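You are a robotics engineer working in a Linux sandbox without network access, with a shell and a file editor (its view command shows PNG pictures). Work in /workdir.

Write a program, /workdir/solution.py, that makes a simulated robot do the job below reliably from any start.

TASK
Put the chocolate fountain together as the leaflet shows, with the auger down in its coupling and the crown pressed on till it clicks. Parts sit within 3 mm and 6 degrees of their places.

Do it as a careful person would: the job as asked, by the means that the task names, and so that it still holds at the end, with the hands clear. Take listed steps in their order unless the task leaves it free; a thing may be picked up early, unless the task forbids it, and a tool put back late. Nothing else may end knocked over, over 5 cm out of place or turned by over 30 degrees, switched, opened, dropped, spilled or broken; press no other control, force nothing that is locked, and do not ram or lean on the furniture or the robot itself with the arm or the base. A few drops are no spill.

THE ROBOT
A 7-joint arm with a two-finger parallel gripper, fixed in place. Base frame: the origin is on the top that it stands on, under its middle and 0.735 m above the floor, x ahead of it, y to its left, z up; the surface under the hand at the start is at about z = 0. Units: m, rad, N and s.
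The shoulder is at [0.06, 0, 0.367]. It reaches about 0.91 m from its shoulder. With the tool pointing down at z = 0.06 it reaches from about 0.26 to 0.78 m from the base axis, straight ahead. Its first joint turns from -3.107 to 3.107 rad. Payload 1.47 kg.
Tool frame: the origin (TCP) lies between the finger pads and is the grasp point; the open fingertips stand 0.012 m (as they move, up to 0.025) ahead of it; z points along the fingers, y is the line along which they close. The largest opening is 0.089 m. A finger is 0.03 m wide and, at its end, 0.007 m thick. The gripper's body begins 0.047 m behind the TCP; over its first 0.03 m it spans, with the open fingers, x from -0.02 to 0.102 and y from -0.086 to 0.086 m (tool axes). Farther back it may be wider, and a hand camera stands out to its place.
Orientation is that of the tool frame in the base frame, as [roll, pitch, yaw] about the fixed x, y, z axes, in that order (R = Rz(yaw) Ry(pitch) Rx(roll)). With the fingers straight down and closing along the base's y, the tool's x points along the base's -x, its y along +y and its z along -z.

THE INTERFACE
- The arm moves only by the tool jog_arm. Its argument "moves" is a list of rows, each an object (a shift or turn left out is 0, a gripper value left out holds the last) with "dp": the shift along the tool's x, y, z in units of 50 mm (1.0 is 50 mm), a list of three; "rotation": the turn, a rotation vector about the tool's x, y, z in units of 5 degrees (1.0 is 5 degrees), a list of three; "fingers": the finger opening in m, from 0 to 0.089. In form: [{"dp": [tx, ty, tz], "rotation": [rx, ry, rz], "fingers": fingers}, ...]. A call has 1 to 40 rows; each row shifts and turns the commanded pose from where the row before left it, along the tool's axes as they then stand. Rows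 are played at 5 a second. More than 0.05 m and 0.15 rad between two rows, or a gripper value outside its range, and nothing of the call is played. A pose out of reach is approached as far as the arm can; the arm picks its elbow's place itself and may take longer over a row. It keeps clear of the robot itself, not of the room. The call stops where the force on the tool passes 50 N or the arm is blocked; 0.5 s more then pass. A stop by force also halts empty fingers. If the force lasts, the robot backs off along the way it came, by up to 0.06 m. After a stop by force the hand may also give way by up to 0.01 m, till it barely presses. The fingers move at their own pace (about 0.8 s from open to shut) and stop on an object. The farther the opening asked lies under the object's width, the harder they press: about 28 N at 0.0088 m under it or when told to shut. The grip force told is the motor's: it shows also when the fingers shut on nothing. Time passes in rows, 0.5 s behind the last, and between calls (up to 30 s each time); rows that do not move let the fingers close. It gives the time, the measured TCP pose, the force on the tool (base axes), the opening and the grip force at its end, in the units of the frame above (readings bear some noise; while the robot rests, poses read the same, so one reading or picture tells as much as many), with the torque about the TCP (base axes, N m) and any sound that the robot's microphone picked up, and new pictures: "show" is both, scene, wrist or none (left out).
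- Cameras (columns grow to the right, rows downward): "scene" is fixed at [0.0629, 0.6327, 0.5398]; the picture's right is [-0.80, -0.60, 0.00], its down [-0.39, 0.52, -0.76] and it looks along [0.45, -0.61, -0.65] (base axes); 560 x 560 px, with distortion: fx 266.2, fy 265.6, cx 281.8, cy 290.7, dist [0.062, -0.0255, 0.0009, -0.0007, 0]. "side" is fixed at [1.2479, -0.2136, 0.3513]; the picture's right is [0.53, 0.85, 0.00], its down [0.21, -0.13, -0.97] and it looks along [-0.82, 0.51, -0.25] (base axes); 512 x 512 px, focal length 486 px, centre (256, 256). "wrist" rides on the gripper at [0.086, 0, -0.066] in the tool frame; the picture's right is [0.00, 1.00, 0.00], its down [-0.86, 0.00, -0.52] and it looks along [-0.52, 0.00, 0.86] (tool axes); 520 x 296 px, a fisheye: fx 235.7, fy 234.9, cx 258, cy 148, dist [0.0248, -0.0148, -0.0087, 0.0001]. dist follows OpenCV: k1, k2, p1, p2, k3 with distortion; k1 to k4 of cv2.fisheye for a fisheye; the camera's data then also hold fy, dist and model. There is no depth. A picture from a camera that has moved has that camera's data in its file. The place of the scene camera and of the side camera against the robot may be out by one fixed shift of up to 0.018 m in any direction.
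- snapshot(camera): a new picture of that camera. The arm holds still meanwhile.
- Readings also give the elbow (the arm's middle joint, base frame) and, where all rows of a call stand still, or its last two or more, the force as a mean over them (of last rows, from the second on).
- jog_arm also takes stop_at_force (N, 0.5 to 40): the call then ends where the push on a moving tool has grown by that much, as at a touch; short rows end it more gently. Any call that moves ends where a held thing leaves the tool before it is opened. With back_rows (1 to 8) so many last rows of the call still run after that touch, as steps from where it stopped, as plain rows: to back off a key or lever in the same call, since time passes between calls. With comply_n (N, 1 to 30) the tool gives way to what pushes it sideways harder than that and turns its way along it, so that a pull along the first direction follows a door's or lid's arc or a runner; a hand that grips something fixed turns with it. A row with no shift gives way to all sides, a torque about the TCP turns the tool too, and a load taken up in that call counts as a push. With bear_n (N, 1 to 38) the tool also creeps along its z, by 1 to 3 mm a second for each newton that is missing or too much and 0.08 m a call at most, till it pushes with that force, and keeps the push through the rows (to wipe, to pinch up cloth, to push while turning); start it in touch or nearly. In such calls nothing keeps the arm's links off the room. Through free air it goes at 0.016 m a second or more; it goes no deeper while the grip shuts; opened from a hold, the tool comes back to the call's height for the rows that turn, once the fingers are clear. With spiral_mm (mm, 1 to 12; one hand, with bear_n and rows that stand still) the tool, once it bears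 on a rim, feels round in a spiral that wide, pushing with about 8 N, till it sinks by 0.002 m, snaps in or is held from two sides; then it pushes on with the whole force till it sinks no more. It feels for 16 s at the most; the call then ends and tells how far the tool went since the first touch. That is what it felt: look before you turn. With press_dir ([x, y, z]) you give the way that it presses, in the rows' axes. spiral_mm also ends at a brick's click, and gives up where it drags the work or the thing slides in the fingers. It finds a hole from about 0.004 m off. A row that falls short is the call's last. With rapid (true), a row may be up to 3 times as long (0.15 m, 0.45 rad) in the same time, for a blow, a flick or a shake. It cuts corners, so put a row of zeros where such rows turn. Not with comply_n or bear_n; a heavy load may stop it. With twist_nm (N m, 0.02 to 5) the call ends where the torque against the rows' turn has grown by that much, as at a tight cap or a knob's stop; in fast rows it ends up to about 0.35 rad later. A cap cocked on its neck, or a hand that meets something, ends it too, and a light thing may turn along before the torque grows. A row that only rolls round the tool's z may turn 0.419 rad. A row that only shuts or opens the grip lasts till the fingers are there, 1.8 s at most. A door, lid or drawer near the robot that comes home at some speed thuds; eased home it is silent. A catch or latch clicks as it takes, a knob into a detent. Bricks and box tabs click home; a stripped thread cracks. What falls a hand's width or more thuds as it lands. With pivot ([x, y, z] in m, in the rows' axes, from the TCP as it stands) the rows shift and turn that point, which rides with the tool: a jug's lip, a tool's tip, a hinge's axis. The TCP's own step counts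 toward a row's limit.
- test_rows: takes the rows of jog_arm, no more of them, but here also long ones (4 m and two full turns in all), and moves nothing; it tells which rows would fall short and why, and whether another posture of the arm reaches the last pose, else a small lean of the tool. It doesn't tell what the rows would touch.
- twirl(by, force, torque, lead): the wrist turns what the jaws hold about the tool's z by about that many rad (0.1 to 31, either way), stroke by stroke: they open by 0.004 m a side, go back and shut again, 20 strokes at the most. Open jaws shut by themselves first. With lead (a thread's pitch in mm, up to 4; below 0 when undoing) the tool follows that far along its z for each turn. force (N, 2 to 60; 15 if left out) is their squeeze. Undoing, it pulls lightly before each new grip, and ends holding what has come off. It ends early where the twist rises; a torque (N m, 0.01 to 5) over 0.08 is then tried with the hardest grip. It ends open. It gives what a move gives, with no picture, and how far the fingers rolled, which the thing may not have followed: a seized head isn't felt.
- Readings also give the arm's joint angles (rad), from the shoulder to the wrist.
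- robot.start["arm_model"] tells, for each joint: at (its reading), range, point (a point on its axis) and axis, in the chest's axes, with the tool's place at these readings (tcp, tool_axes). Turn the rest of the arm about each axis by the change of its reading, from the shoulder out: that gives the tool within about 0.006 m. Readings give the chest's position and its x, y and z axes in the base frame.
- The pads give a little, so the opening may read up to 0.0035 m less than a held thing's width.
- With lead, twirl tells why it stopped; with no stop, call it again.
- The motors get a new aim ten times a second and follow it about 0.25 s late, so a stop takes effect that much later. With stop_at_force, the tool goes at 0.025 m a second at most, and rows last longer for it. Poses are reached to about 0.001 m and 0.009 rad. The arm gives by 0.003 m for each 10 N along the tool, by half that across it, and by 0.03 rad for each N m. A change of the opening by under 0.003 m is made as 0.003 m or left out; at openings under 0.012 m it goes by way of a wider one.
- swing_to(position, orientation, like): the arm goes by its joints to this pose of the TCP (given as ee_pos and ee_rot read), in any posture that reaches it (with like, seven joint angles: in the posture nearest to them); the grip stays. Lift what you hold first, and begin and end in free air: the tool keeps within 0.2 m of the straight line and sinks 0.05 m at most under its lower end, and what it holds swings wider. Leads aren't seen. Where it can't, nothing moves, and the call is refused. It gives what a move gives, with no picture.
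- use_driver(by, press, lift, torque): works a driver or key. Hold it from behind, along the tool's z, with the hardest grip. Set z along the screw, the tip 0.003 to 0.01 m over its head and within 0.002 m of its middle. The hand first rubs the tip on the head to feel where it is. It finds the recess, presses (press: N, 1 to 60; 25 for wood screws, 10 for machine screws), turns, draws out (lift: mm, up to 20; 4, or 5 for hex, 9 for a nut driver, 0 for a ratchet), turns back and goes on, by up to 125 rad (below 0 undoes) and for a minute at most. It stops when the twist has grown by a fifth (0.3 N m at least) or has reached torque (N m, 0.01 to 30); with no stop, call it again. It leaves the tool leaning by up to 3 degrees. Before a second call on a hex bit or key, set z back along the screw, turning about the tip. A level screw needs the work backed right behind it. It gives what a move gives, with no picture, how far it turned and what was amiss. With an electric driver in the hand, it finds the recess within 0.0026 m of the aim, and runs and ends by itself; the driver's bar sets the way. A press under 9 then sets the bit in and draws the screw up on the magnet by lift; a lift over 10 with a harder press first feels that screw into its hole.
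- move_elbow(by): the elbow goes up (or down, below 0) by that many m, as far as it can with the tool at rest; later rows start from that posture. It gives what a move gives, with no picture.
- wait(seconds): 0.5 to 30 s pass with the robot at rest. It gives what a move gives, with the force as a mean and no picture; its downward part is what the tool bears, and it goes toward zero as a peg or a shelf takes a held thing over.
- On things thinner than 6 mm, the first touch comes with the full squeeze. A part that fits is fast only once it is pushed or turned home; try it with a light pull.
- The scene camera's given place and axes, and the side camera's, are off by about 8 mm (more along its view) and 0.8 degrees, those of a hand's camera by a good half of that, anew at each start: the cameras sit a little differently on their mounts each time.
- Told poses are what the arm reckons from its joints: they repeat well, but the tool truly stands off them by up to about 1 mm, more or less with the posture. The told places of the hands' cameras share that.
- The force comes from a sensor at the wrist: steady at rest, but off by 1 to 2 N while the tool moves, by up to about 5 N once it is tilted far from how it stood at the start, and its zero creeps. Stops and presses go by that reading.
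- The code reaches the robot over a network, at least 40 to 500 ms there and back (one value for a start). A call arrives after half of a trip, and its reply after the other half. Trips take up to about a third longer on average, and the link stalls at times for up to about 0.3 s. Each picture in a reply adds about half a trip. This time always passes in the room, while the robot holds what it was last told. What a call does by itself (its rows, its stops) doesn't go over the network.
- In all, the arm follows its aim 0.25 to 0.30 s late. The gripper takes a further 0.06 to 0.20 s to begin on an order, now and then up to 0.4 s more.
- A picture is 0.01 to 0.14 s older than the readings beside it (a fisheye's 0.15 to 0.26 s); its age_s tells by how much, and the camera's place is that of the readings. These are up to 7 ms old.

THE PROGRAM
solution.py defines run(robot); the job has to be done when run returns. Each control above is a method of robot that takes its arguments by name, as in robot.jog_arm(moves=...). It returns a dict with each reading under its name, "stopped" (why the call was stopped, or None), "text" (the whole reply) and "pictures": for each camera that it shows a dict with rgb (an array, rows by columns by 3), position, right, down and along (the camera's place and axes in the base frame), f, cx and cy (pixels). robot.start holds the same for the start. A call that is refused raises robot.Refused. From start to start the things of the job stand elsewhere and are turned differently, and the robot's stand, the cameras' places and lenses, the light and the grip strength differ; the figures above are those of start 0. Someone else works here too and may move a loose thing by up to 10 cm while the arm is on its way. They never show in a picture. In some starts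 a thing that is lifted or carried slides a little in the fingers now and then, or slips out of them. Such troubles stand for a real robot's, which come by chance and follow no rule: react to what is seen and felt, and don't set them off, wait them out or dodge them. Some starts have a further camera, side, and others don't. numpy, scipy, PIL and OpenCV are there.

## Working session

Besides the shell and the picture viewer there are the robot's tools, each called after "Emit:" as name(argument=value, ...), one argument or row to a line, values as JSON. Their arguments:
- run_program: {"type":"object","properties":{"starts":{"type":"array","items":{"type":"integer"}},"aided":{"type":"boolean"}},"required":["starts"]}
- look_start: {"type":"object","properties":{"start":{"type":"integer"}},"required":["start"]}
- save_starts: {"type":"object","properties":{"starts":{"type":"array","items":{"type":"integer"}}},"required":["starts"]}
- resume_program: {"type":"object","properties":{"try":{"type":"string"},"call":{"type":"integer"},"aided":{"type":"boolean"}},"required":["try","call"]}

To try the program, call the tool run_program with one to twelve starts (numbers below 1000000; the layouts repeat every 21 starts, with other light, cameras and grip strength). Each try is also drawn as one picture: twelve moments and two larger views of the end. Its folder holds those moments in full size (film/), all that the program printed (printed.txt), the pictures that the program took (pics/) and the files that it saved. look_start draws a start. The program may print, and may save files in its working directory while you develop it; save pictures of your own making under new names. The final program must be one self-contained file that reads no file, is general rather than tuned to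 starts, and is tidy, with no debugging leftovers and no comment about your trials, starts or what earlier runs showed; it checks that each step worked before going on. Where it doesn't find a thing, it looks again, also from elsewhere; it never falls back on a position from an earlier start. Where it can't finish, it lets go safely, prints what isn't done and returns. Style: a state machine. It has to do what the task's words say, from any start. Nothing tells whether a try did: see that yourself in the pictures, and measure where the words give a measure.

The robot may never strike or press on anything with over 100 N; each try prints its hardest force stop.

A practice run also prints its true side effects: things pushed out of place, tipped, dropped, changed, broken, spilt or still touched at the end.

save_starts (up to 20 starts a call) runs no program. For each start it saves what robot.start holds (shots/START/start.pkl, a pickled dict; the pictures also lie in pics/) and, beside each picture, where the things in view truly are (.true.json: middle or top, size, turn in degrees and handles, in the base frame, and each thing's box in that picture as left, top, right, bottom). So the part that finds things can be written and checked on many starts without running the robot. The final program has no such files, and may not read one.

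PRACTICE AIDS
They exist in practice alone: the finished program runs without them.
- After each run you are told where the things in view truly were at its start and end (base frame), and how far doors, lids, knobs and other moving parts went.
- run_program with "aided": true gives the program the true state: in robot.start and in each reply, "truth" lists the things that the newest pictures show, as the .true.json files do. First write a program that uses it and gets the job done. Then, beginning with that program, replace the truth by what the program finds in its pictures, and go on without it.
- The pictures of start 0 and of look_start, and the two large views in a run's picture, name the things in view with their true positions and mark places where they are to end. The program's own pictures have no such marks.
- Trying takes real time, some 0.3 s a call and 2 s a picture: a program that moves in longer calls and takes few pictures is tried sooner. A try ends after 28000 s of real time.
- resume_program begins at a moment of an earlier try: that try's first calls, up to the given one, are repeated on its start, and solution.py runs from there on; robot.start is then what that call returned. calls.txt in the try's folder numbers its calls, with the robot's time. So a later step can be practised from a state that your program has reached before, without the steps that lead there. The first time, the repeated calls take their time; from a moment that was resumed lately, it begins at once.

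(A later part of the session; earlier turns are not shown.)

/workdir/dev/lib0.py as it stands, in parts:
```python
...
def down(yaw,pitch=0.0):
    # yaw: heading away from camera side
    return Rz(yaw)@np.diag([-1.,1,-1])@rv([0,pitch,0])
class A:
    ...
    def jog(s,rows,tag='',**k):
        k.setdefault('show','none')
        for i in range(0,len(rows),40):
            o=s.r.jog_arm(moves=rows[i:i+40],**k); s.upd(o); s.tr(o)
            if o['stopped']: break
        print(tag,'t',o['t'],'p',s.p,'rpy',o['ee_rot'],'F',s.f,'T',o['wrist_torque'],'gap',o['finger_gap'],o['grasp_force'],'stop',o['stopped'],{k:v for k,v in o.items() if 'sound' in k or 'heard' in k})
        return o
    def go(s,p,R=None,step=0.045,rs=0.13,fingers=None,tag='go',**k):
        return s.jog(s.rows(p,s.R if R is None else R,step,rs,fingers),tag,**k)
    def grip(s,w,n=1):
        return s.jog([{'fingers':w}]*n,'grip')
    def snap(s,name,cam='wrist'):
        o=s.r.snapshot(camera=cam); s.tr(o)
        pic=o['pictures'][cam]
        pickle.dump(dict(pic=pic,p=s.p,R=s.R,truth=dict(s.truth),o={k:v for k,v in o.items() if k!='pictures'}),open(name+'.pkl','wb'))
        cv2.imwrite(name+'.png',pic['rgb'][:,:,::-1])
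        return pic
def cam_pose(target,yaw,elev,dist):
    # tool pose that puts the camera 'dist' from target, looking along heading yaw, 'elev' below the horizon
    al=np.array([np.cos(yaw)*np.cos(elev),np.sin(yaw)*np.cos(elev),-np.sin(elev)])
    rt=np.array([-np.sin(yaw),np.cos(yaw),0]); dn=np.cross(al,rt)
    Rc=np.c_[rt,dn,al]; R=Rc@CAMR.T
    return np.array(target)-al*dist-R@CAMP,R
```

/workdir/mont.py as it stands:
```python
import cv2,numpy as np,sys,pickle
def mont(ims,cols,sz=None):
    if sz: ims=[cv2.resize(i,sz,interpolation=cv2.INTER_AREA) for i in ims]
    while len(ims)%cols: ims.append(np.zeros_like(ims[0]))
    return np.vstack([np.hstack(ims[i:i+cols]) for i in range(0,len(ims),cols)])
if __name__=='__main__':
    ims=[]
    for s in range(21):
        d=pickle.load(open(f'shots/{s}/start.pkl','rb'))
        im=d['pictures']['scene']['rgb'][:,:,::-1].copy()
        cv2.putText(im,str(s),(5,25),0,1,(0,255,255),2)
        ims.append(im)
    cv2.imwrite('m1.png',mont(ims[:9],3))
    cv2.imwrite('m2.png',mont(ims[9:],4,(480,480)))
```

View /workdir/m1.png

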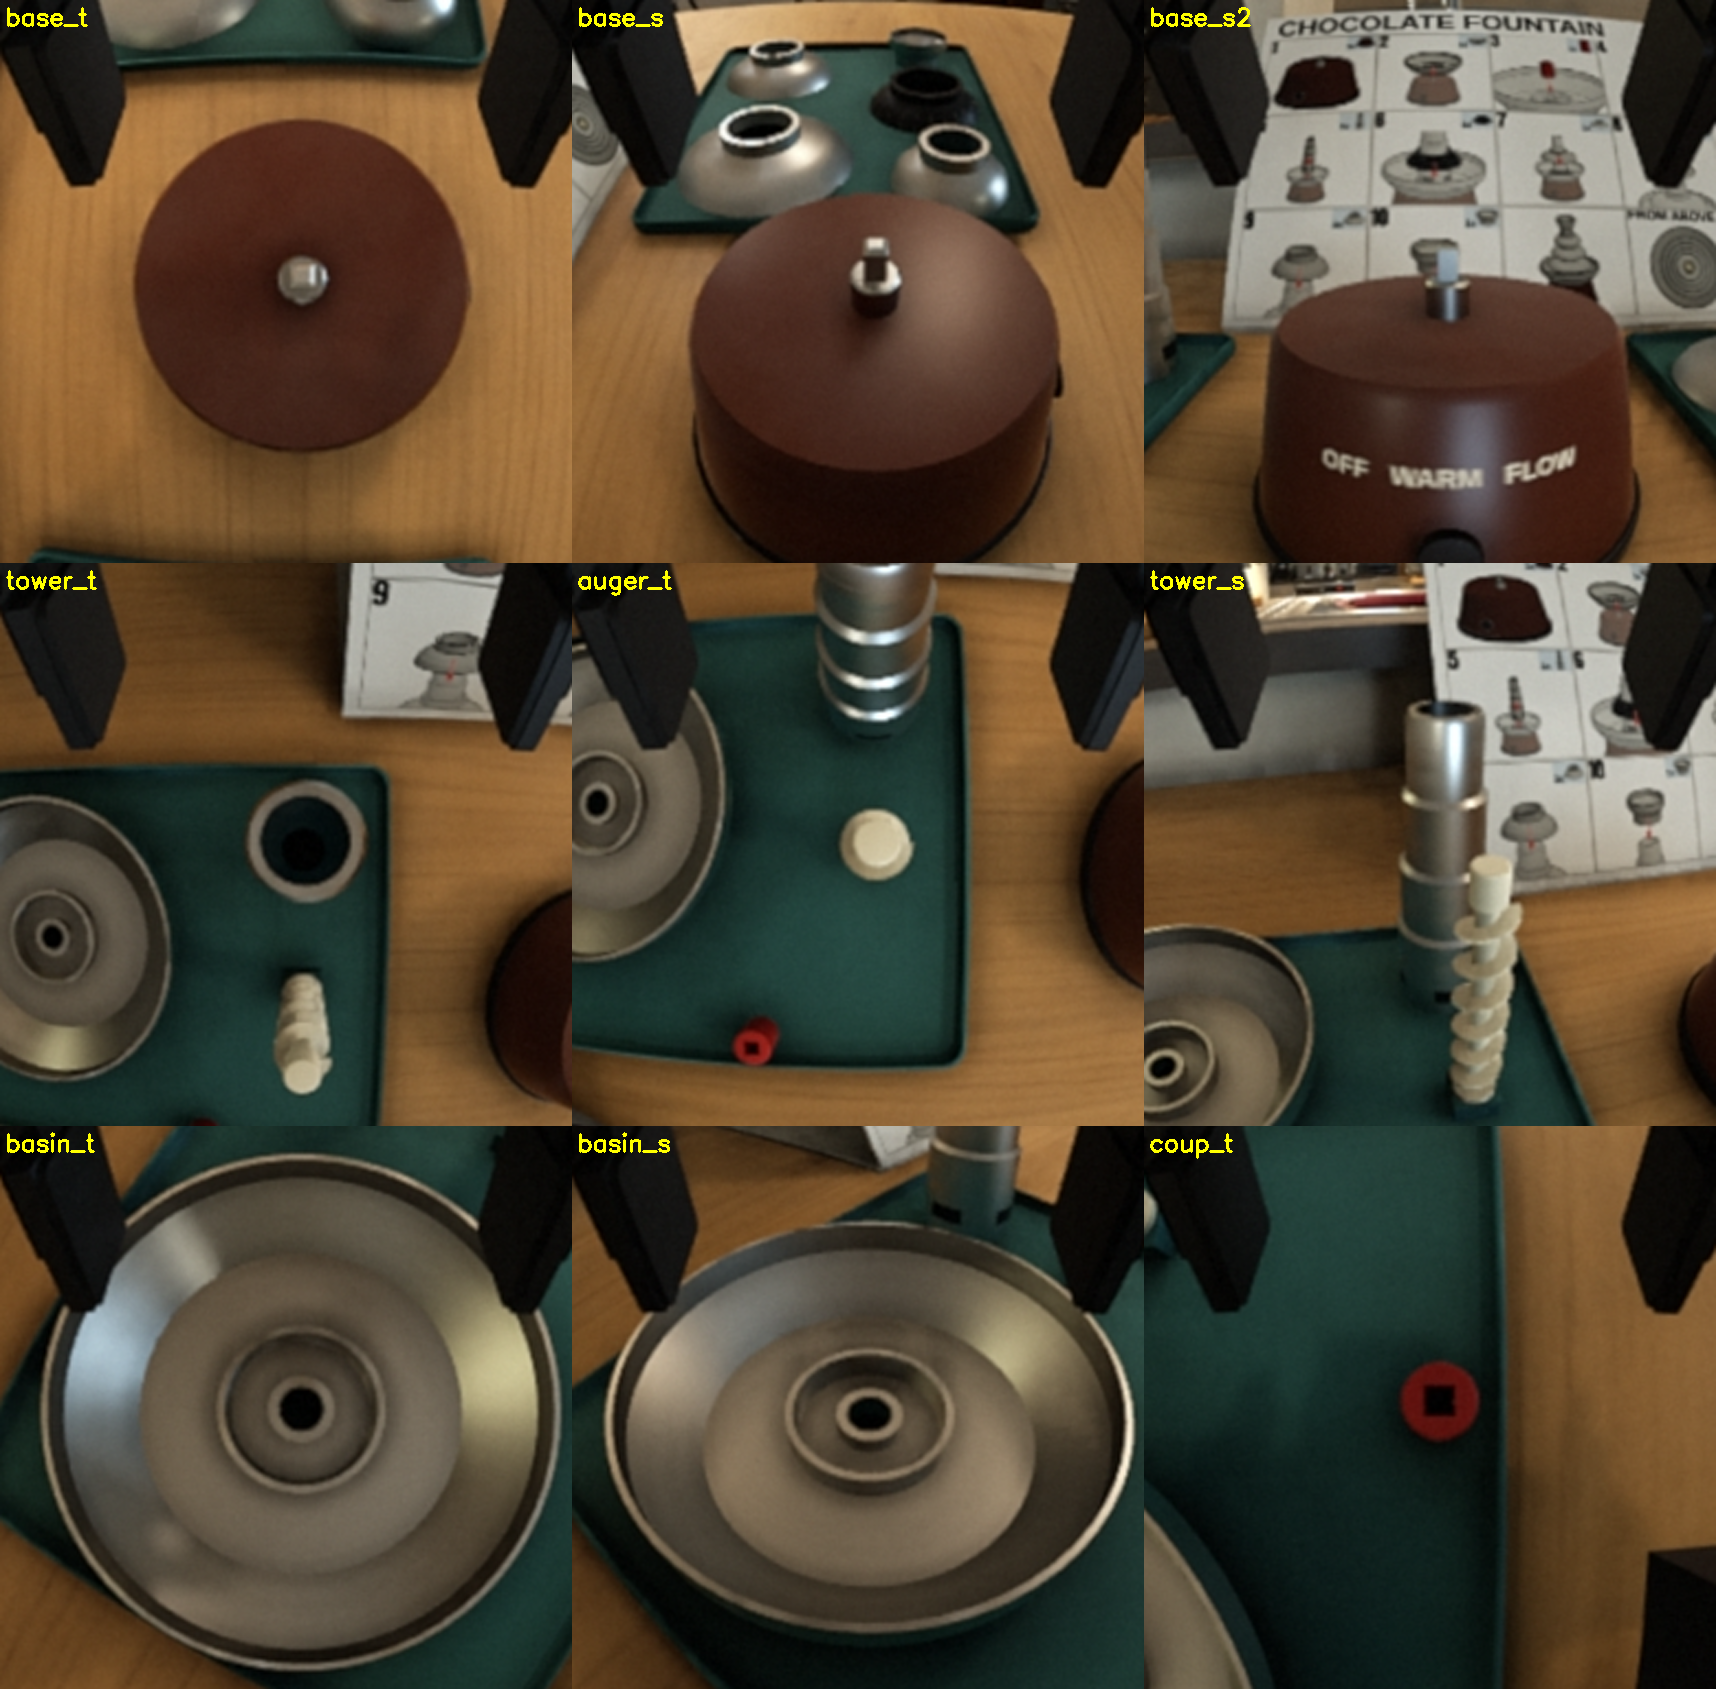

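View /workdir/m2.png

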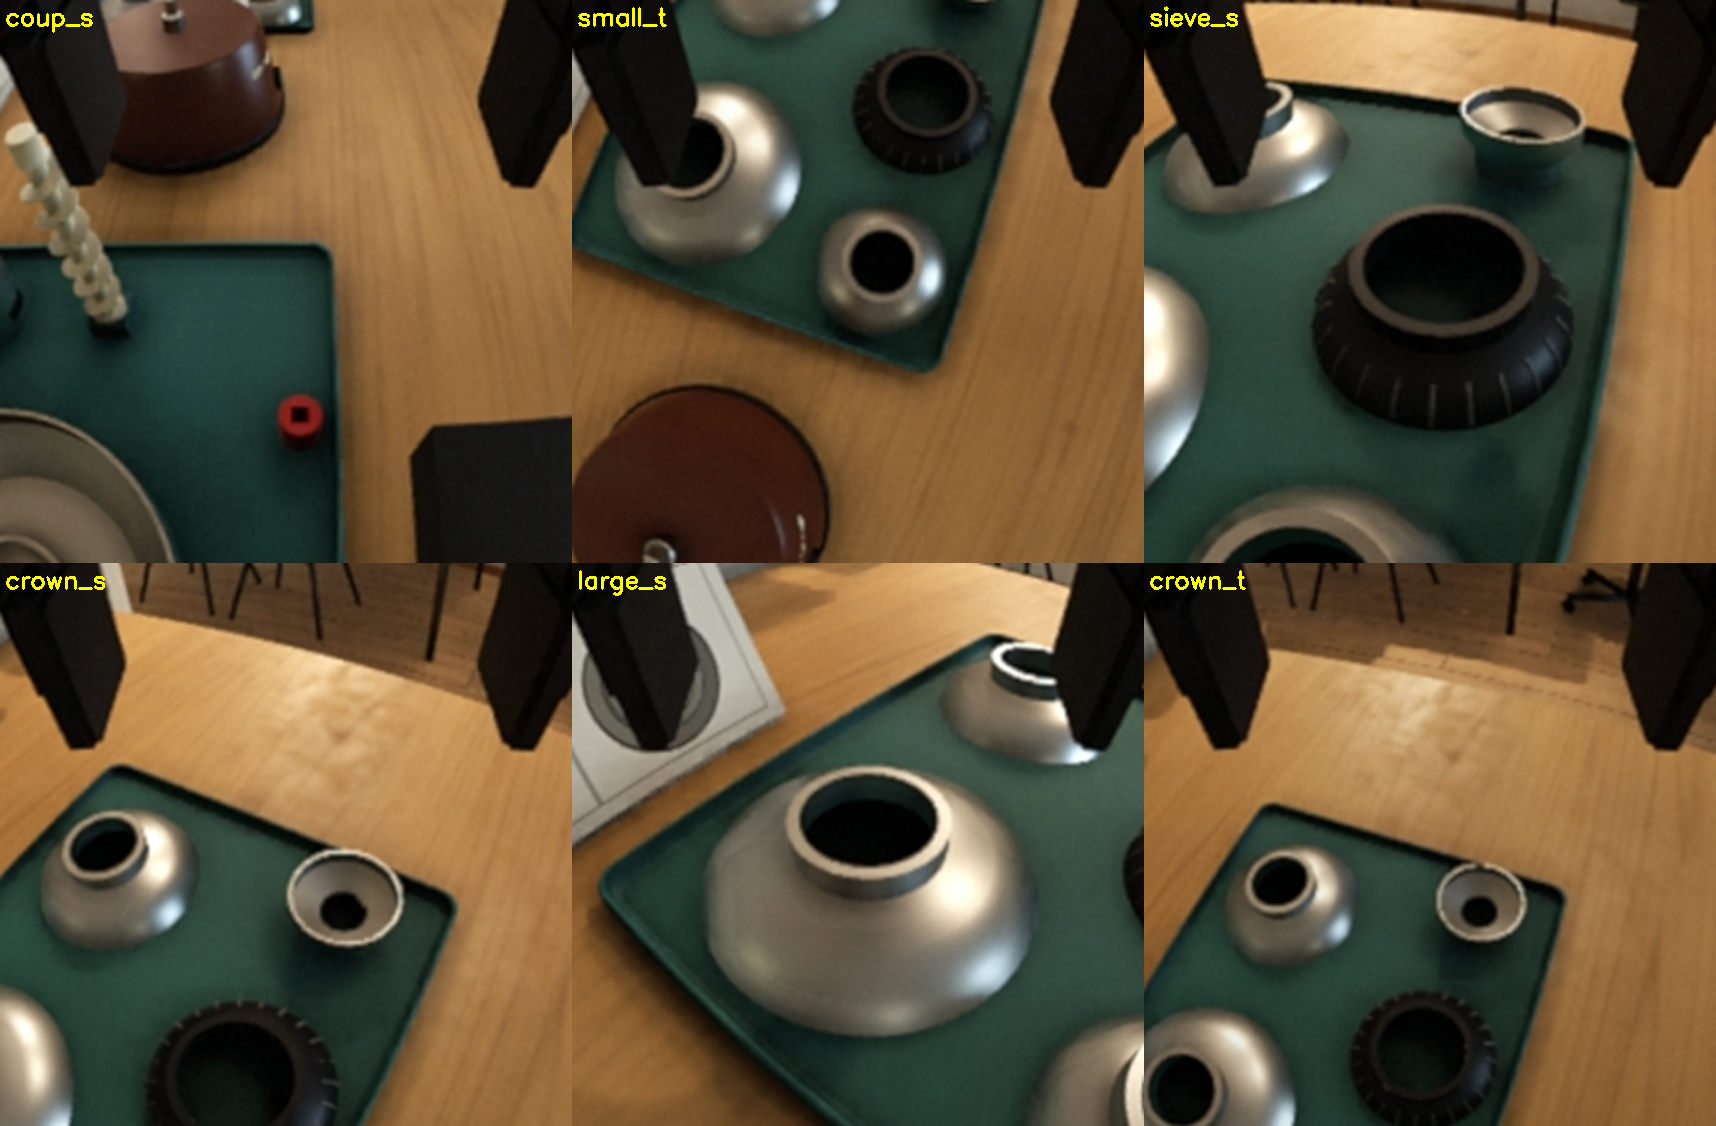

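```bash
cd /workdir; grep -o "stop .*" runs/005_start1/printed.txt | sort | uniq -c; cat > dev/e3.py <<'E'
def run(robot):
    a=A(robot)
    c=robot.start['pictures']['scene']
    print(c['position'],c['along'],c['right'])
    # gripper profile, seen by the scene camera
    hd=np.arctan2(c['along'][1],c['along'][0])
    p=c['position']+0.30*c['along']; p[2]-=0.05
    a.go(p,down(hd+np.pi/2)); a.grip(0.089,3); a.snap('g_side','scene'); print(a.o['text'])
    a.grip(0.045,3); a.snap('g_side45','scene'); a.snap('w45')
    a.grip(0.0,3); a.snap('g_side0','scene'); a.snap('w0')
    a.grip(0.06,3);
    a.go(p,down(hd)); a.grip(0.06,3); a.snap('g_front','scene'); a.snap('w60')
    a.grip(0.018,3); a.snap('g_front18','scene'); a.snap('w18')
    a.grip(0.089,3);
    a.go([0.3,-0.3,0.3],down(-np.pi/2))
    for t in ([0.175,-0.16,0.02],[0.216,-0.788,0.02],[0.1,-0.5,0.02]):
        print(robot.test_rows(moves=[{'dp':(a.R.T@(np.array(t)-a.p)/0.05).tolist()}]))
    # repeatability
    for i in range(3):
        a.go([0.3,-0.3,0.25],down(-np.pi/2)); 
    for i in range(3):
        a.jog([{}]*2); o=robot.wait(seconds=0.5); print(o['ee_pos'],o['ee_rot'])
    for i in range(4):
        a.jog([{'dp':[0.01,0,0]}]);
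    for i in range(4):
        a.jog([{'dp':[0,0.004,0]}]);
    for i in range(4):
        a.jog([{'rotation':[0,0.05,0]}]);
E
cat dev/lib0.py dev/e3.py > solution.py
```

```text
     48 stop None {}
```

Emit:
run_program(
  starts=[1],
  aided=true,
)

```text
start 1: the program ran to its end; ended at 44 s after 43 calls; force stops 0; side effects: none; picture: runs/006_start1/film.png
truly, at the start (base frame, m): chocolate fountain base middle [0.26, -0.41, 0.05], turned -90.0 degrees; fountain basin middle [0.301, -0.069, 0.023], turned -90.0 degrees; drive coupling middle [0.175, -0.16, 0.017], turned -90.0 degrees; auger middle [0.276, -0.221, 0.071], turned -90.0 degrees; fountain tower middle [0.356, -0.221, 0.084], turned -90.0 degrees; lump sieve middle [0.217, -0.686, 0.017], turned -90.0 degrees; large tier middle [0.334, -0.604, 0.019], turned -90.0 degrees; medium tier middle [0.345, -0.754, 0.019], turned -90.0 degrees; small tier middle [0.209, -0.58, 0.019], turned -90.0 degrees; fountain crown middle [0.216, -0.788, 0.019], turned -90.0 degrees; basin tray middle [0.281, -0.121, 0.008], turned -90.0 degrees; chocolate fountain leaflet middle [0.536, -0.452, 0.133], turned -89.0 degrees
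truly, at the end (base frame, m): chocolate fountain base middle [0.26, -0.41, 0.05], turned -90.0 degrees; fountain basin middle [0.301, -0.069, 0.023], turned -90.0 degrees; drive coupling middle [0.175, -0.16, 0.017], turned -90.0 degrees; auger middle [0.276, -0.221, 0.071], turned -90.0 degrees; fountain tower middle [0.356, -0.221, 0.084], turned -90.0 degrees; lump sieve middle [0.217, -0.686, 0.017], turned -90.0 degrees; large tier middle [0.334, -0.604, 0.019], turned -90.0 degrees; medium tier middle [0.345, -0.754, 0.019], turned -90.0 degrees; small tier middle [0.209, -0.58, 0.019], turned -90.0 degrees; fountain crown middle [0.216, -0.788, 0.019], turned -90.0 degrees; basin tray middle [0.281, -0.121, 0.008], turned -90.0 degrees; chocolate fountain leaflet middle [0.536, -0.452, 0.133], turned -89.0 degrees
0, 0.265]}], 'pictures': {}}
go t 25.7 p [ 0.2998 -0.2996  0.2509] rpy [3.141, 0.0, 1.573] F [-0.1  0.2 -0.1] T [-0.02, -0.03, 0.02] gap 0.0887 0.1 stop None {}
go t 26.5 p [ 0.2999 -0.2996  0.2501] rpy [3.141, 0.0, 1.573] F [-0.2  0.  -0.1] T [0.01, -0.04, 0.01] gap 0.0887 0.0 stop None {}
go t 27.4 p [ 0.2998 -0.3008  0.25  ] rpy [3.141, 0.0, 1.562] F [-0.2  0.   0. ] T [0.0, -0.03, 0.03] gap 0.0887 0.1 stop None {}
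 t 28.4 p [ 0.2998 -0.3008  0.25  ] rpy [3.141, 0.0, 1.564] F [-0.3  0.   0. ] T [0.01, -0.04, 0.02] gap 0.0887 0.1 stop None {}
[0.2998, -0.3008, 0.25] [3.141, 0.0, 1.564]
 t 30.5 p [ 0.2998 -0.3008  0.25  ] rpy [3.141, 0.0, 1.564] F [-0.2  0.1 -0.2] T [0.0, -0.03, 0.02] gap 0.0887 0.0 stop None {}
[0.2998, -0.3008, 0.25] [3.141, 0.0, 1.564]
 t 32.6 p [ 0.2998 -0.3008  0.25  ] rpy [3.141, 0.0, 1.564] F [-0.3  0.  -0.2] T [0.01, -0.04, 0.02] gap 0.0887 0.0 stop None {}
[0.2998, -0.3008, 0.25] [3.141, 0.0, 1.564]
 t 34.5 p [ 0.2998 -0.3008  0.25  ] rpy [3.141, 0.0, 1.564] F [-0.1  0.  -0.2] T [0.02, -0.02, 0.02] gap 0.0887 0.1 stop None {}
 t 35.4 p [ 0.2999 -0.2995  0.2501] rpy [3.141, 0.0, 1.564] F [-0.2 -0.2 -0.1] T [0.03, -0.03, 0.01] gap 0.0887 0.0 stop None {}
 t 36.2 p [ 0.2999 -0.2995  0.25  ] rpy [3.141, 0.0, 1.564] F [-0.1 -0.2  0. ] T [0.04, -0.02, 0.01] gap 0.0887 0.0 stop None {}
 t 37.1 p [ 0.2997 -0.2985  0.25  ] rpy [3.141, 0.0, 1.562] F [-0.2 -0.2  0. ] T [0.04, -0.03, 0.01] gap 0.0887 0.1 stop None {}
 t 37.9 p [ 0.2999 -0.2984  0.25  ] rpy [3.141, 0.0, 1.564] F [-0.1 -0.1  0. ] T [0.04, -0.02, 0.01] gap 0.0887 0.0 stop None {}
 t 38.8 p [ 0.2999 -0.2984  0.25  ] rpy [3.141, 0.0, 1.564] F [-0.3 -0.2 -0.1] T [0.05, -0.04, 0.01] gap 0.0887 0.0 stop None {}
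 t 39.6 p [ 0.3007 -0.2982  0.2498] rpy [3.141, 0.0, 1.564] F [-0.2  0.  -0.3] T [0.01, -0.03, 0.03] gap 0.0887 0.0 stop None {}
 t 40.4 p [ 0.3006 -0.2983  0.2498] rpy [3.141, 0.0, 1.564] F [-0.2 -0.1 -0.1] T [0.03, -0.04, 0.03] gap 0.0887 0.0 stop None {}
 t 41.2 p [ 0.3006 -0.2984  0.2497] rpy [-3.14, -0.009, 1.562] F [-0.1 -0.2 -0.4] T [0.02, -0.02, 0.03] gap 0.0887 0.1 stop None {}
 t 42.1 p [ 0.3007 -0.2984  0.2498] rpy [-3.14, -0.009, 1.564] F [ 0.  -0.1 -0.3] T [0.01, 0.0, 0.03] gap 0.0887 0.2 stop None {}
 t 42.9 p [ 0.3007 -0.2984  0.2497] rpy [-3.136, -0.018, 1.564] F [-0.3 -0.1 -0.3] T [0.03, -0.05, 0.02] gap 0.0887 0.1 stop None {}
 t 43.7 p [ 0.3007 -0.2985  0.2497] rpy [-3.136, -0.016, 1.564] F [-0.3  0.  -0.4] T [0.02, -0.05, 0.02] gap 0.0887 0.0 stop None {}
```

```bash
cd /workdir; grep -v "^ t\|^\[0" runs/006_start1/printed.txt | cut -c1-520; python3 -c "
from mont import *
d='runs/006_start1/'
def L(n):
    i=cv2.imread(d+n+'.png')[0:400,130:430]; i=cv2.resize(i,None,fx=1.6,fy=1.6,interpolation=cv2.INTER_CUBIC); cv2.putText(i,n,(5,25),0,.8,(0,255,255),2); return i
a=mont([L(n) for n in 'g_side g_front g_front18'.split()],3)
b=mont([cv2.imread(d+n+'.png')[:,20:500] for n in ['w60','w18','w0']],3)
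cv2.imwrite('m1.png',np.vstack([a,b]))
"
```

```text
[ 0.0656 -0.4947  0.5351] [ 0.5478  0.1857 -0.8157] [ 0.321  -0.9471  0.    ]
go t 3.6 p [ 0.2297 -0.4389  0.2411] rpy [3.138, 0.0, -1.243] F [0.  0.3 0. ] T [-0.05, 0.0, 0.02] gap 0.0887 0.1 stop None {}
grip t 4.8 p [ 0.2297 -0.4389  0.241 ] rpy [3.136, 0.0, -1.244] F [0.  0.1 0. ] T [-0.01, -0.01, 0.02] gap 0.0887 0.0 stop None {}
t: 4.8
ee_pos: [0.2297, -0.4389, 0.241]
ee_rot: [3.136, 0.0, -1.244]
force: [0.0, 0.1, 0.0]
mean force: [-0.06, 0.14, 0.0]
wrist_torque: [-0.01, -0.01, 0.02]
finger_gap: 0.0887
grasp_force: 0.0
joint angles: [-0.831, 0.119, -0.377, 2.171, 0.051, 0.86, 0.007]
elbow: [0.102, -0.0739, 0.6522]
joints allow a turn about the tool's z of: [3.142, -2.967]
chest position: [0.0001, 0.0001, 0.367]
chest axes: [[1.0, 0.0, 0.0], [0.0, 1.0, 0.0], [0.0, 0.0, 1.0]]
grip t 6.8 p [ 0.2297 -0.4389  0.2411] rpy [3.136, 0.0, -1.246] F [ 0.1  0.1 -0.1] T [0.0, 0.01, 0.02] gap 0.0452 0.0 stop None {}
grip t 8.9 p [ 0.2297 -0.4389  0.241 ] rpy [3.136, 0.0, -1.246] F [0.  0.1 0. ] T [-0.01, 0.0, 0.02] gap 0.0 22.8 stop None {}
grip t 11.0 p [ 0.2297 -0.4389  0.2409] rpy [3.138, 0.0, -1.246] F [-0.1  0.1  0. ] T [-0.02, -0.02, 0.02] gap 0.0605 0.1 stop None {}
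go t 14.3 p [ 0.2296 -0.4391  0.2408] rpy [-3.138, 0.0, -2.813] F [ 0.  -0.1  0. ] T [0.03, -0.01, 0.01] gap 0.0605 0.0 stop None {}
grip t 15.5 p [ 0.2296 -0.4391  0.241 ] rpy [-3.138, 0.002, -2.812] F [-0.1 -0.3  0.3] T [0.07, -0.01, 0.01] gap 0.0605 0.1 stop None {}
grip t 17.8 p [ 0.2296 -0.4391  0.2409] rpy [-3.138, 0.002, -2.812] F [0.  0.  0.3] T [0.02, 0.0, 0.01] gap 0.018 0.1 stop None {}
grip t 20.1 p [ 0.2296 -0.4391  0.2408] rpy [-3.138, 0.002, -2.812] F [-0.1  0.   0. ] T [0.01, -0.01, 0.01] gap 0.0887 0.1 stop None {}
go t 24.2 p [ 0.3006 -0.3003  0.3002] rpy [3.141, 0.0, 1.571] F [-0.3  0.   0.1] T [0.01, -0.04, 0.01] gap 0.0887 0.1 stop None {}
{'stopped': None, 'text': "would fall short: row 1 (row 1: the arm would meet the robot's body; short by 0.155 m and 0.0 rad; no clear posture reaches the last pose from here; it does with the tool turned by [0.0, 0.262, 0.0] rad about the base axes)", 'would fall short': "row 1 (row 1: the arm would meet the robot's body; short by 0.155 m and 0.0 rad; no clear posture reaches the last pose from here; it does with the tool turned by [0.0, 0.262, 0.0] rad about the base axes)", 'truth': [{'name': 'chocolate fountain
{'stopped': None, 'text': 'would fall short: row 1 (row 1: joint 1 at its end (1 is at the shoulder); short by 0.393 m and 0.0 rad; no clear posture reaches the last pose from here)', 'would fall short': 'row 1 (row 1: joint 1 at its end (1 is at the shoulder); short by 0.393 m and 0.0 rad; no clear posture reaches the last pose from here)', 'truth': [{'name': 'chocolate fountain base', 'centre': [0.26, -0.41, 0.05], 'size': [0.15, 0.15, 0.099], 'yaw': -90.0, 'tilt': 0, 'foot_top_z': [0.0, 0.099]}, {'name': 'founta
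{'stopped': None, 'text': 'would fall short: row 1 (row 1: joint 1 at its end (1 is at the shoulder); short by 0.167 m and 0.0 rad; another posture of the arm reaches the last pose)', 'would fall short': 'row 1 (row 1: joint 1 at its end (1 is at the shoulder); short by 0.167 m and 0.0 rad; another posture of the arm reaches the last pose)', 'truth': [{'name': 'chocolate fountain base', 'centre': [0.26, -0.41, 0.05], 'size': [0.15, 0.15, 0.099], 'yaw': -90.0, 'tilt': 0, 'foot_top_z': [0.0, 0.099]}, {'name': 'founta
go t 25.7 p [ 0.2998 -0.2996  0.2509] rpy [3.141, 0.0, 1.573] F [-0.1  0.2 -0.1] T [-0.02, -0.03, 0.02] gap 0.0887 0.1 stop None {}
go t 26.5 p [ 0.2999 -0.2996  0.2501] rpy [3.141, 0.0, 1.573] F [-0.2  0.  -0.1] T [0.01, -0.04, 0.01] gap 0.0887 0.0 stop None {}
go t 27.4 p [ 0.2998 -0.3008  0.25  ] rpy [3.141, 0.0, 1.562] F [-0.2  0.   0. ] T [0.0, -0.03, 0.03] gap 0.0887 0.1 stop None {}
```

View /workdir/m1.png

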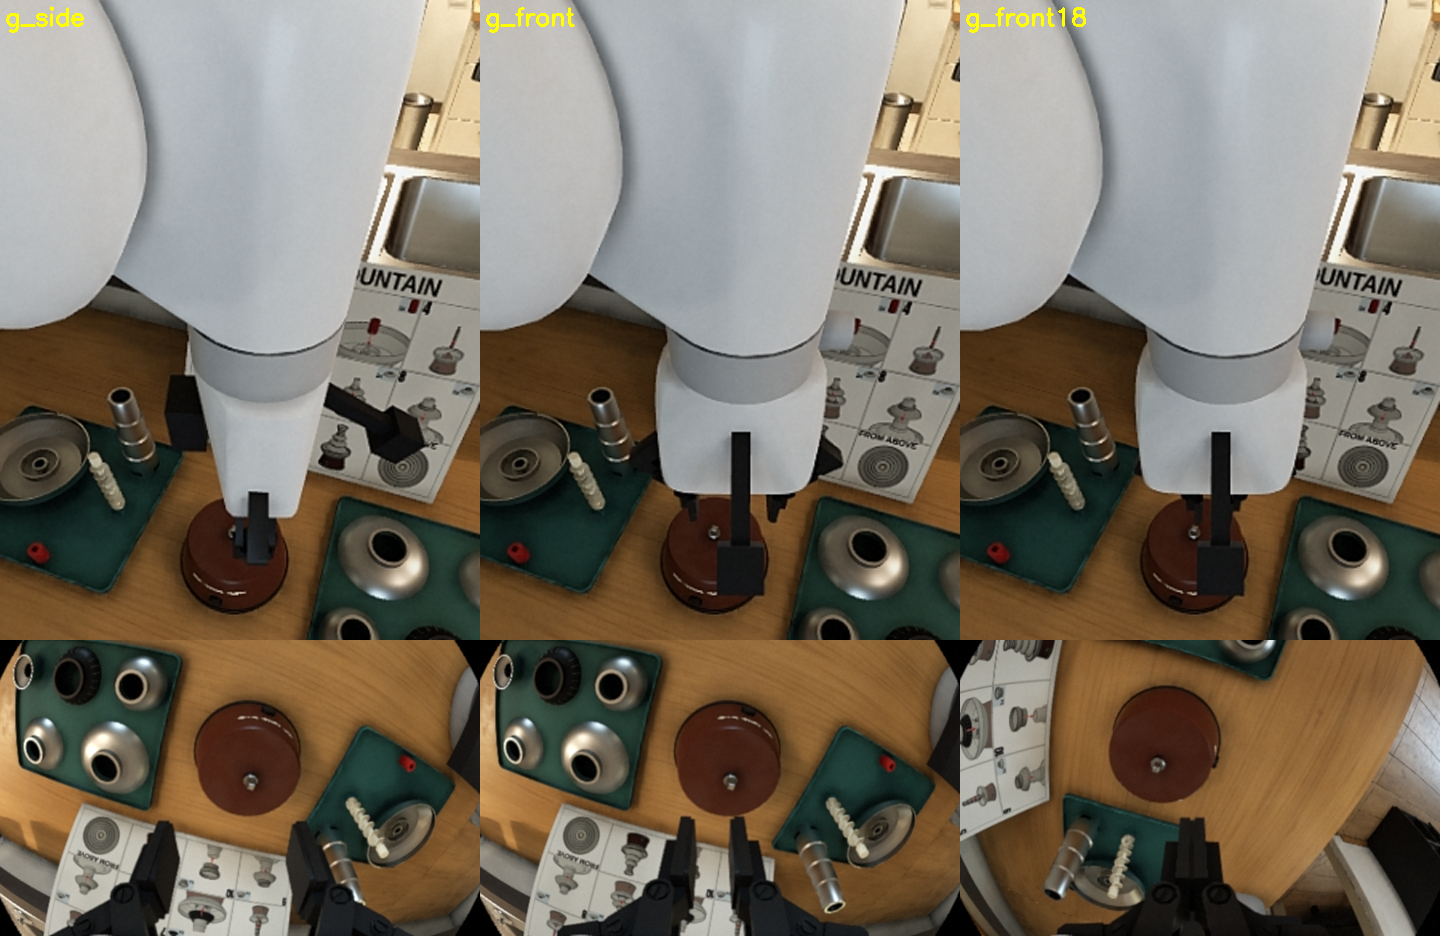

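```bash
cd /workdir; cat > dev/cam.py <<'E'
import numpy as np, cv2, pickle
from scipy.spatial.transform import Rotation as Rot
from scipy.optimize import least_squares
from scipy.ndimage import map_coordinates
np.set_printoptions(precision=4,suppress=True,linewidth=200)
class V:
    def __init__(s,pic):
        s.pic=pic; s.rgb=pic['rgb']; s.p0=np.array(pic['position']); R=np.c_[pic['right'],pic['down'],pic['along']]
        u,_,vt=np.linalg.svd(R); s.R0=u@vt
        s.f=np.array([pic['f'],pic.get('fy',pic['f'])]); s.c=np.array([pic['cx'],pic['cy']]); s.k=pic.get('dist'); s.model=pic.get('model')
        s.cal=np.zeros(7)
    def pose(s,cal=None):
        cal=s.cal if cal is None else cal
        return s.p0+s.R0@cal[:3], s.R0@Rot.from_rotvec(cal[3:6]).as_matrix()
    def proj(s,P,cal=None):
        cal=s.cal if cal is None else cal
        p,R=s.pose(cal); q=(np.asarray(P)-p)@R
        if s.model=='fisheye':
            r=np.hypot(q[...,0],q[...,1])+1e-12; t=np.arctan2(r,q[...,2]); k=s.k; t2=t*t
            d=t*(1+t2*(k[0]+t2*(k[1]+t2*(k[2]+t2*k[3])))); xy=q[...,:2]*(d/r)[...,None]
        else:
            xy=q[...,:2]/q[...,2:]
            if s.k is not None:
                k=s.k; x,y=xy[...,0],xy[...,1]; r2=x*x+y*y; g=1+r2*(k[0]+r2*(k[1]+r2*k[4]))
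                xy=np.stack([x*g+2*k[2]*x*y+k[3]*(r2+2*x*x),y*g+k[2]*(r2+2*y*y)+2*k[3]*x*y],-1)
        return xy*s.f*(1+cal[6])+s.c
def load(f):
    d=pickle.load(open(f,'rb')); v=V(d['pic']); v.d=d; return v
def plane(v,o,ex,ey,w,h,res):
    xs=np.arange(-w/2,w/2,res)+res/2; ys=np.arange(-h/2,h/2,res)+res/2
    X,Y=np.meshgrid(xs,ys); P=np.array(o)+X[...,None]*np.array(ex)+Y[...,None]*np.array(ey)
    uv=v.proj(P).astype(np.float32)
    return cv2.remap(v.rgb[:,:,::-1].copy(),uv[...,0],uv[...,1],cv2.INTER_CUBIC)
def grid(im,res,step,x0=None,y0=None,ysign=1):
    h,w=im.shape[:2]; x0=-w*res/2 if x0 is None else x0; y0=-h*res/2 if y0 is None else y0
    o=im.copy()
    for k in range(-100,100):
        x=int(round((k*step-x0)/res)); y=int(round((k*step-y0)/res))
        if 0<=x<w: cv2.line(o,(x,0),(x,h),(0,255,255),1); cv2.putText(im,f'{k*step*1000:.0f}',(x+1,10),0,.35,(0,255,0),1); cv2.putText(o,f'{k*step*1000:.0f}',(x+1,10),0,.35,(0,255,0),1)
        if 0<=y<h: cv2.line(o,(0,y),(w,y),(0,255,255),1); cv2.putText(im,f'{ysign*k*step*1000:.0f}',(1,y-2),0,.35,(0,255,0),1); cv2.putText(o,f'{ysign*k*step*1000:.0f}',(1,y-2),0,.35,(0,255,0),1)
    return cv2.addWeighted(im,.75,o,.25,0)
def circ(c,r,z,n=72):
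    a=np.arange(n)*2*np.pi/n
    return np.c_[c[0]+r*np.cos(a),c[1]+r*np.sin(a),np.full(n,z)]
E
cat > dev/e4.py <<'E'
def run(robot):
    a=A(robot)
    c=robot.start['pictures']['side']
    print(c['position'],c['along'],c['right'])
    p=np.array([0.72,-0.05,0.30])
    hd=np.arctan2(*(p-c['position'])[1::-1])
    a.go(p,down(hd+np.pi/2-2*np.pi*0)); a.grip(0.089,3); a.snap('g_side','side'); 
    a.grip(0.0,3); a.snap('g_side0','side'); 
    a.go(p,down(hd+np.pi)); a.grip(0.06,3); a.snap('g_front','side')
    a.grip(0.089,3)
    T={k:np.array(v['centre']) for k,v in a.truth.items()}
    # side views of the parts with the wrist camera
    def view(name,t,yaw,el,d,up=0.26):
        p,R=cam_pose(t,np.radians(yaw),np.radians(el),d)
        q=a.p.copy(); q[2]=max(up,q[2]); a.go(q)
        q=p.copy(); q[2]=max(up,p[2]); 
        a.go(q,R); a.go(p,R,tag=name); a.jog([{}]); a.snap(name)
    view('crown_s',[0.838,0.217,0.02],40,15,0.16)
    view('sieve_s',[0.736,0.219,0.02],55,15,0.18)
    view('small_s',[0.63,0.212,0.02],55,15,0.17)
    view('medium_s',[0.805,0.347,0.02],30,25,0.2)
    view('large_s',[0.655,0.337,0.02],60,25,0.2)
    view('base_s',[0.46,0.26,0.085],70,10,0.14)
    view('tower_s',[0.29,0.362,0.13],150,10,0.14)
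    view('auger_s',[0.29,0.282,0.09],110,10,0.14)
    view('auger_s2',[0.29,0.282,0.03],120,20,0.145)
E
cat dev/lib0.py dev/e4.py > solution.py
```

```text
(no output)
```

Emit:
run_program(
  starts=[0],
  aided=true,
)

```text
start 0: the program ran to its end; ended at 65 s after 54 calls; force stops 0; side effects: none; picture: runs/007_start0/film.png
truly, at the start (base frame, m): chocolate fountain base middle [0.46, 0.26, 0.05], turned 0.0 degrees; fountain basin middle [0.138, 0.307, 0.023], turned 0.0 degrees; drive coupling middle [0.296, 0.179, 0.017], turned -6.0 degrees; auger middle [0.29, 0.282, 0.071], turned 0.0 degrees; fountain tower middle [0.29, 0.362, 0.084], turned 0.0 degrees; lump sieve middle [0.736, 0.219, 0.017], turned 0.0 degrees; large tier middle [0.655, 0.337, 0.019], turned 0.0 degrees; medium tier middle [0.805, 0.347, 0.019], turned 0.0 degrees; small tier middle [0.63, 0.212, 0.019], turned 0.0 degrees; fountain crown middle [0.838, 0.217, 0.019], turned 0.0 degrees; basin tray middle [0.19, 0.287, 0.008], turned 0.0 degrees; chocolate fountain leaflet middle [0.459, 0.542, 0.133], turned -4.0 degrees
truly, at the end (base frame, m): chocolate fountain base middle [0.46, 0.26, 0.05], turned 0.0 degrees; fountain basin middle [0.138, 0.307, 0.023], turned 0.0 degrees; drive coupling middle [0.296, 0.179, 0.017], turned -6.0 degrees; auger middle [0.29, 0.282, 0.071], turned 0.0 degrees; fountain tower middle [0.29, 0.362, 0.084], turned 0.0 degrees; lump sieve middle [0.736, 0.219, 0.017], turned 0.0 degrees; large tier middle [0.655, 0.337, 0.019], turned 0.0 degrees; medium tier middle [0.805, 0.347, 0.019], turned 0.0 degrees; small tier middle [0.63, 0.212, 0.019], turned 0.0 degrees; fountain crown middle [0.838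, 0.217, 0.019], turned 0.0 degrees; tier tray middle [0.73, 0.287, 0.006], turned 0.0 degrees; chocolate fountain leaflet middle [0.459, 0.542, 0.133], turned -4.0 degrees; basin tray middle [0.19, 0.287, 0.008], turned 0.0 degrees
3] gap 0.0889 0.0 stop None {}
go t 41.7 p [0.6213 0.2737 0.2605] rpy [3.136, 0.592, -2.108] F [ 0.5 -0.1  0.2] T [-0.02, 0.06, 0.04] gap 0.0889 0.1 stop None {}
large_s t 43.3 p [0.6186 0.2733 0.0976] rpy [-3.135, 0.59, -2.093] F [ 0.2 -0.4  0.1] T [0.04, 0.03, 0.04] gap 0.0889 0.2 stop None {}
 t 44.3 p [0.6185 0.2731 0.0974] rpy [-3.135, 0.59, -2.095] F [0.5 0.  0.3] T [-0.03, 0.07, 0.04] gap 0.0889 0.1 stop None {}
go t 46.2 p [0.6184 0.2731 0.2257] rpy [-3.136, 0.588, -2.094] F [ 0.3 -0.2 -0.4] T [0.05, 0.01, 0.03] gap 0.0889 0.1 stop None {}
go t 47.4 p [0.5585 0.258  0.2376] rpy [3.139, 0.681, -2.045] F [0.4 0.  0.1] T [-0.01, 0.04, 0.03] gap 0.0889 0.1 stop None {}
base_s t 48.4 p [0.5398 0.2517 0.2179] rpy [3.142, 0.714, -2.03] F [0.3 0.1 0.1] T [-0.03, 0.04, 0.03] gap 0.0889 0.1 stop None {}
 t 49.3 p [0.5398 0.2519 0.2183] rpy [3.14, 0.714, -2.03] F [ 0.2  0.1 -0.1] T [-0.01, 0.02, 0.02] gap 0.0889 0.1 stop None {}
go t 51.5 p [0.5379 0.2539 0.2597] rpy [3.14, 0.712, -2.028] F [ 0.2 -0.4 -0.1] T [0.06, 0.01, 0.04] gap 0.0889 0.0 stop None {}
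go t 52.6 p [0.5379 0.2538 0.2597] rpy [3.14, 0.712, -2.028] F [ 0.1 -0.3  0. ] T [0.03, 0.01, 0.03] gap 0.0889 0.1 stop None {}
tower_s t 53.8 p [0.5379 0.2538 0.2597] rpy [3.14, 0.712, -2.028] F [ 0.3 -0.3  0.2] T [0.02, 0.03, 0.04] gap 0.0889 0.2 stop None {}
 t 54.9 p [0.5379 0.2538 0.2597] rpy [3.14, 0.712, -2.028] F [ 0.2 -0.3  0. ] T [0.03, 0.01, 0.03] gap 0.0889 0.0 stop None {}
go t 56.4 p [0.5382 0.2538 0.2608] rpy [-3.142, 0.712, -2.028] F [ 0.1 -0.1  0. ] T [0.0, 0.0, 0.01] gap 0.0889 0.0 stop None {}
go t 57.5 p [0.5371 0.2533 0.2606] rpy [3.14, 0.712, -2.028] F [ 0.5 -0.2  0.1] T [0.01, 0.05, 0.06] gap 0.0889 0.0 stop None {}
auger_s t 58.6 p [0.5358 0.2534 0.2595] rpy [-3.142, 0.712, -2.028] F [ 0.  -0.2  0. ] T [0.01, 0.0, 0.01] gap 0.0889 0.0 stop None {}
 t 59.8 p [0.5357 0.2535 0.2595] rpy [3.14, 0.712, -2.028] F [-0.1 -0.1  0. ] T [0.0, -0.02, 0.0] gap 0.0889 0.0 stop None {}
go t 61.2 p [0.5357 0.2535 0.2595] rpy [3.14, 0.712, -2.028] F [ 0.  -0.1  0.1] T [0.0, 0.0, 0.01] gap 0.0889 0.1 stop None {}
go t 62.4 p [0.5356 0.2523 0.2595] rpy [-3.142, 0.712, -2.028] F [ 0.3  0.  -0.2] T [0.01, 0.02, 0.04] gap 0.0889 0.1 stop None {}
auger_s2 t 63.5 p [0.5345 0.2516 0.2584] rpy [3.14, 0.712, -2.028] F [ 0.3  0.5 -0.2] T [-0.05, 0.01, 0.01] gap 0.0889 0.0 stop None {}
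 t 64.6 p [0.5346 0.2515 0.2584] rpy [3.14, 0.712, -2.028] F [ 0.3  0.4 -0.3] T [-0.02, 0.02, 0.02] gap 0.0889 0.1 stop None {}
```

```bash
cd /workdir; cat > t1.py <<'E'
import sys; sys.path.insert(0,'dev')
from cam import *
import glob
for n in ['g_side','crown_s','sieve_s','small_s','medium_s','large_s','base_s']:
    d=pickle.load(open(f'runs/007_start0/{n}.pkl','rb')); print(n,d['p'],d['o'].get('joint angles'),list(d['o']))
for s in (0,1):
  m=pickle.load(open(f'shots/{s}/start.pkl','rb'))['arm_model']
  pts=np.array(m['point']); ax=np.array(m['axis']); ax/=np.linalg.norm(ax,axis=1)[:,None]; tcp=np.array(m['tcp']); T=np.array(m['tool_axes']).T
  # back to zero
  for i in range(6,-1,-1):
    R=Rot.from_rotvec(-ax[i]*m['at'][i]).as_matrix()
    pts[i+1:]=(pts[i+1:]-pts[i])@R.T+pts[i]; ax[i+1:]=ax[i+1:]@R.T; tcp=R@(tcp-pts[i])+pts[i]; T=R@T
  print(np.c_[pts,ax],tcp,T,sep='\n')
d='runs/007_start0/'
ims=[]
for n in ['g_side','g_side0']:
    v=load(d+n+'.pkl'); p,R=v.d['p'],v.d['R']
    im=plane(v,p-0.09*R[:,2],R[:,0],R[:,2],0.24,0.28,0.0004); ims.append(grid(im,0.0004,0.02,y0=-0.23))
v=load(d+'g_front.pkl'); p,R=v.d['p'],v.d['R']
im=plane(v,p-0.09*R[:,2],R[:,1],R[:,2],0.2,0.28,0.0004); ims.append(grid(im,0.0004,0.02,y0=-0.23))
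cv2.imwrite('m1.png',np.hstack(ims))
E
python3 t1.py
```

```text
g_side [ 0.7202 -0.0498  0.2993] None ['stopped', 'text', 'taken', 'truth']
crown_s [0.8007 0.1837 0.1861] None ['stopped', 'text', 'taken', 'truth']
sieve_s [0.7963 0.1828 0.2541] None ['stopped', 'text', 'taken', 'truth']
small_s [0.661  0.1717 0.1956] None ['stopped', 'text', 'taken', 'truth']
medium_s [0.7422 0.3094 0.0971] None ['stopped', 'text', 'taken', 'truth']
large_s [0.6185 0.2731 0.0974] None ['stopped', 'text', 'taken', 'truth']
base_s [0.5398 0.2519 0.2183] None ['stopped', 'text', 'taken', 'truth']
[[ 0.06    0.      0.      0.      0.      1.    ]
 [ 0.06    0.      0.     -0.      1.      0.    ]
 [ 0.0601  0.      0.293   0.0001  0.      1.    ]
 [ 0.1125  0.      0.2931 -0.      1.     -0.    ]
 [ 0.0351 -0.      0.6356  0.0002  0.      1.    ]
 [ 0.0351 -0.      0.6356 -0.0001  1.     -0.    ]
 [-0.041  -0.      0.7326  0.0001  0.      1.    ]]
[-0.041  -0.      0.8824]
[[-1.      0.0001  0.0001]
 [-0.0001 -1.      0.    ]
 [ 0.0001  0.      1.    ]]
[[ 0.06    0.      0.      0.      0.      1.    ]
 [ 0.06    0.      0.      0.0001  1.      0.    ]
 [ 0.06    0.      0.293  -0.      0.      1.    ]
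 [ 0.1124 -0.      0.293   0.0001  1.      0.    ]
 [ 0.0348  0.      0.6356 -0.0002 -0.0001  1.    ]
 [ 0.0348  0.      0.6356  0.0002  1.      0.0001]
 [-0.0411 -0.0001  0.7326 -0.0001 -0.      1.    ]]
[-0.0411 -0.      0.8823]
[[-1.     -0.0001 -0.0001]
 [ 0.0001 -1.     -0.    ]
 [-0.0001 -0.      1.    ]]
```

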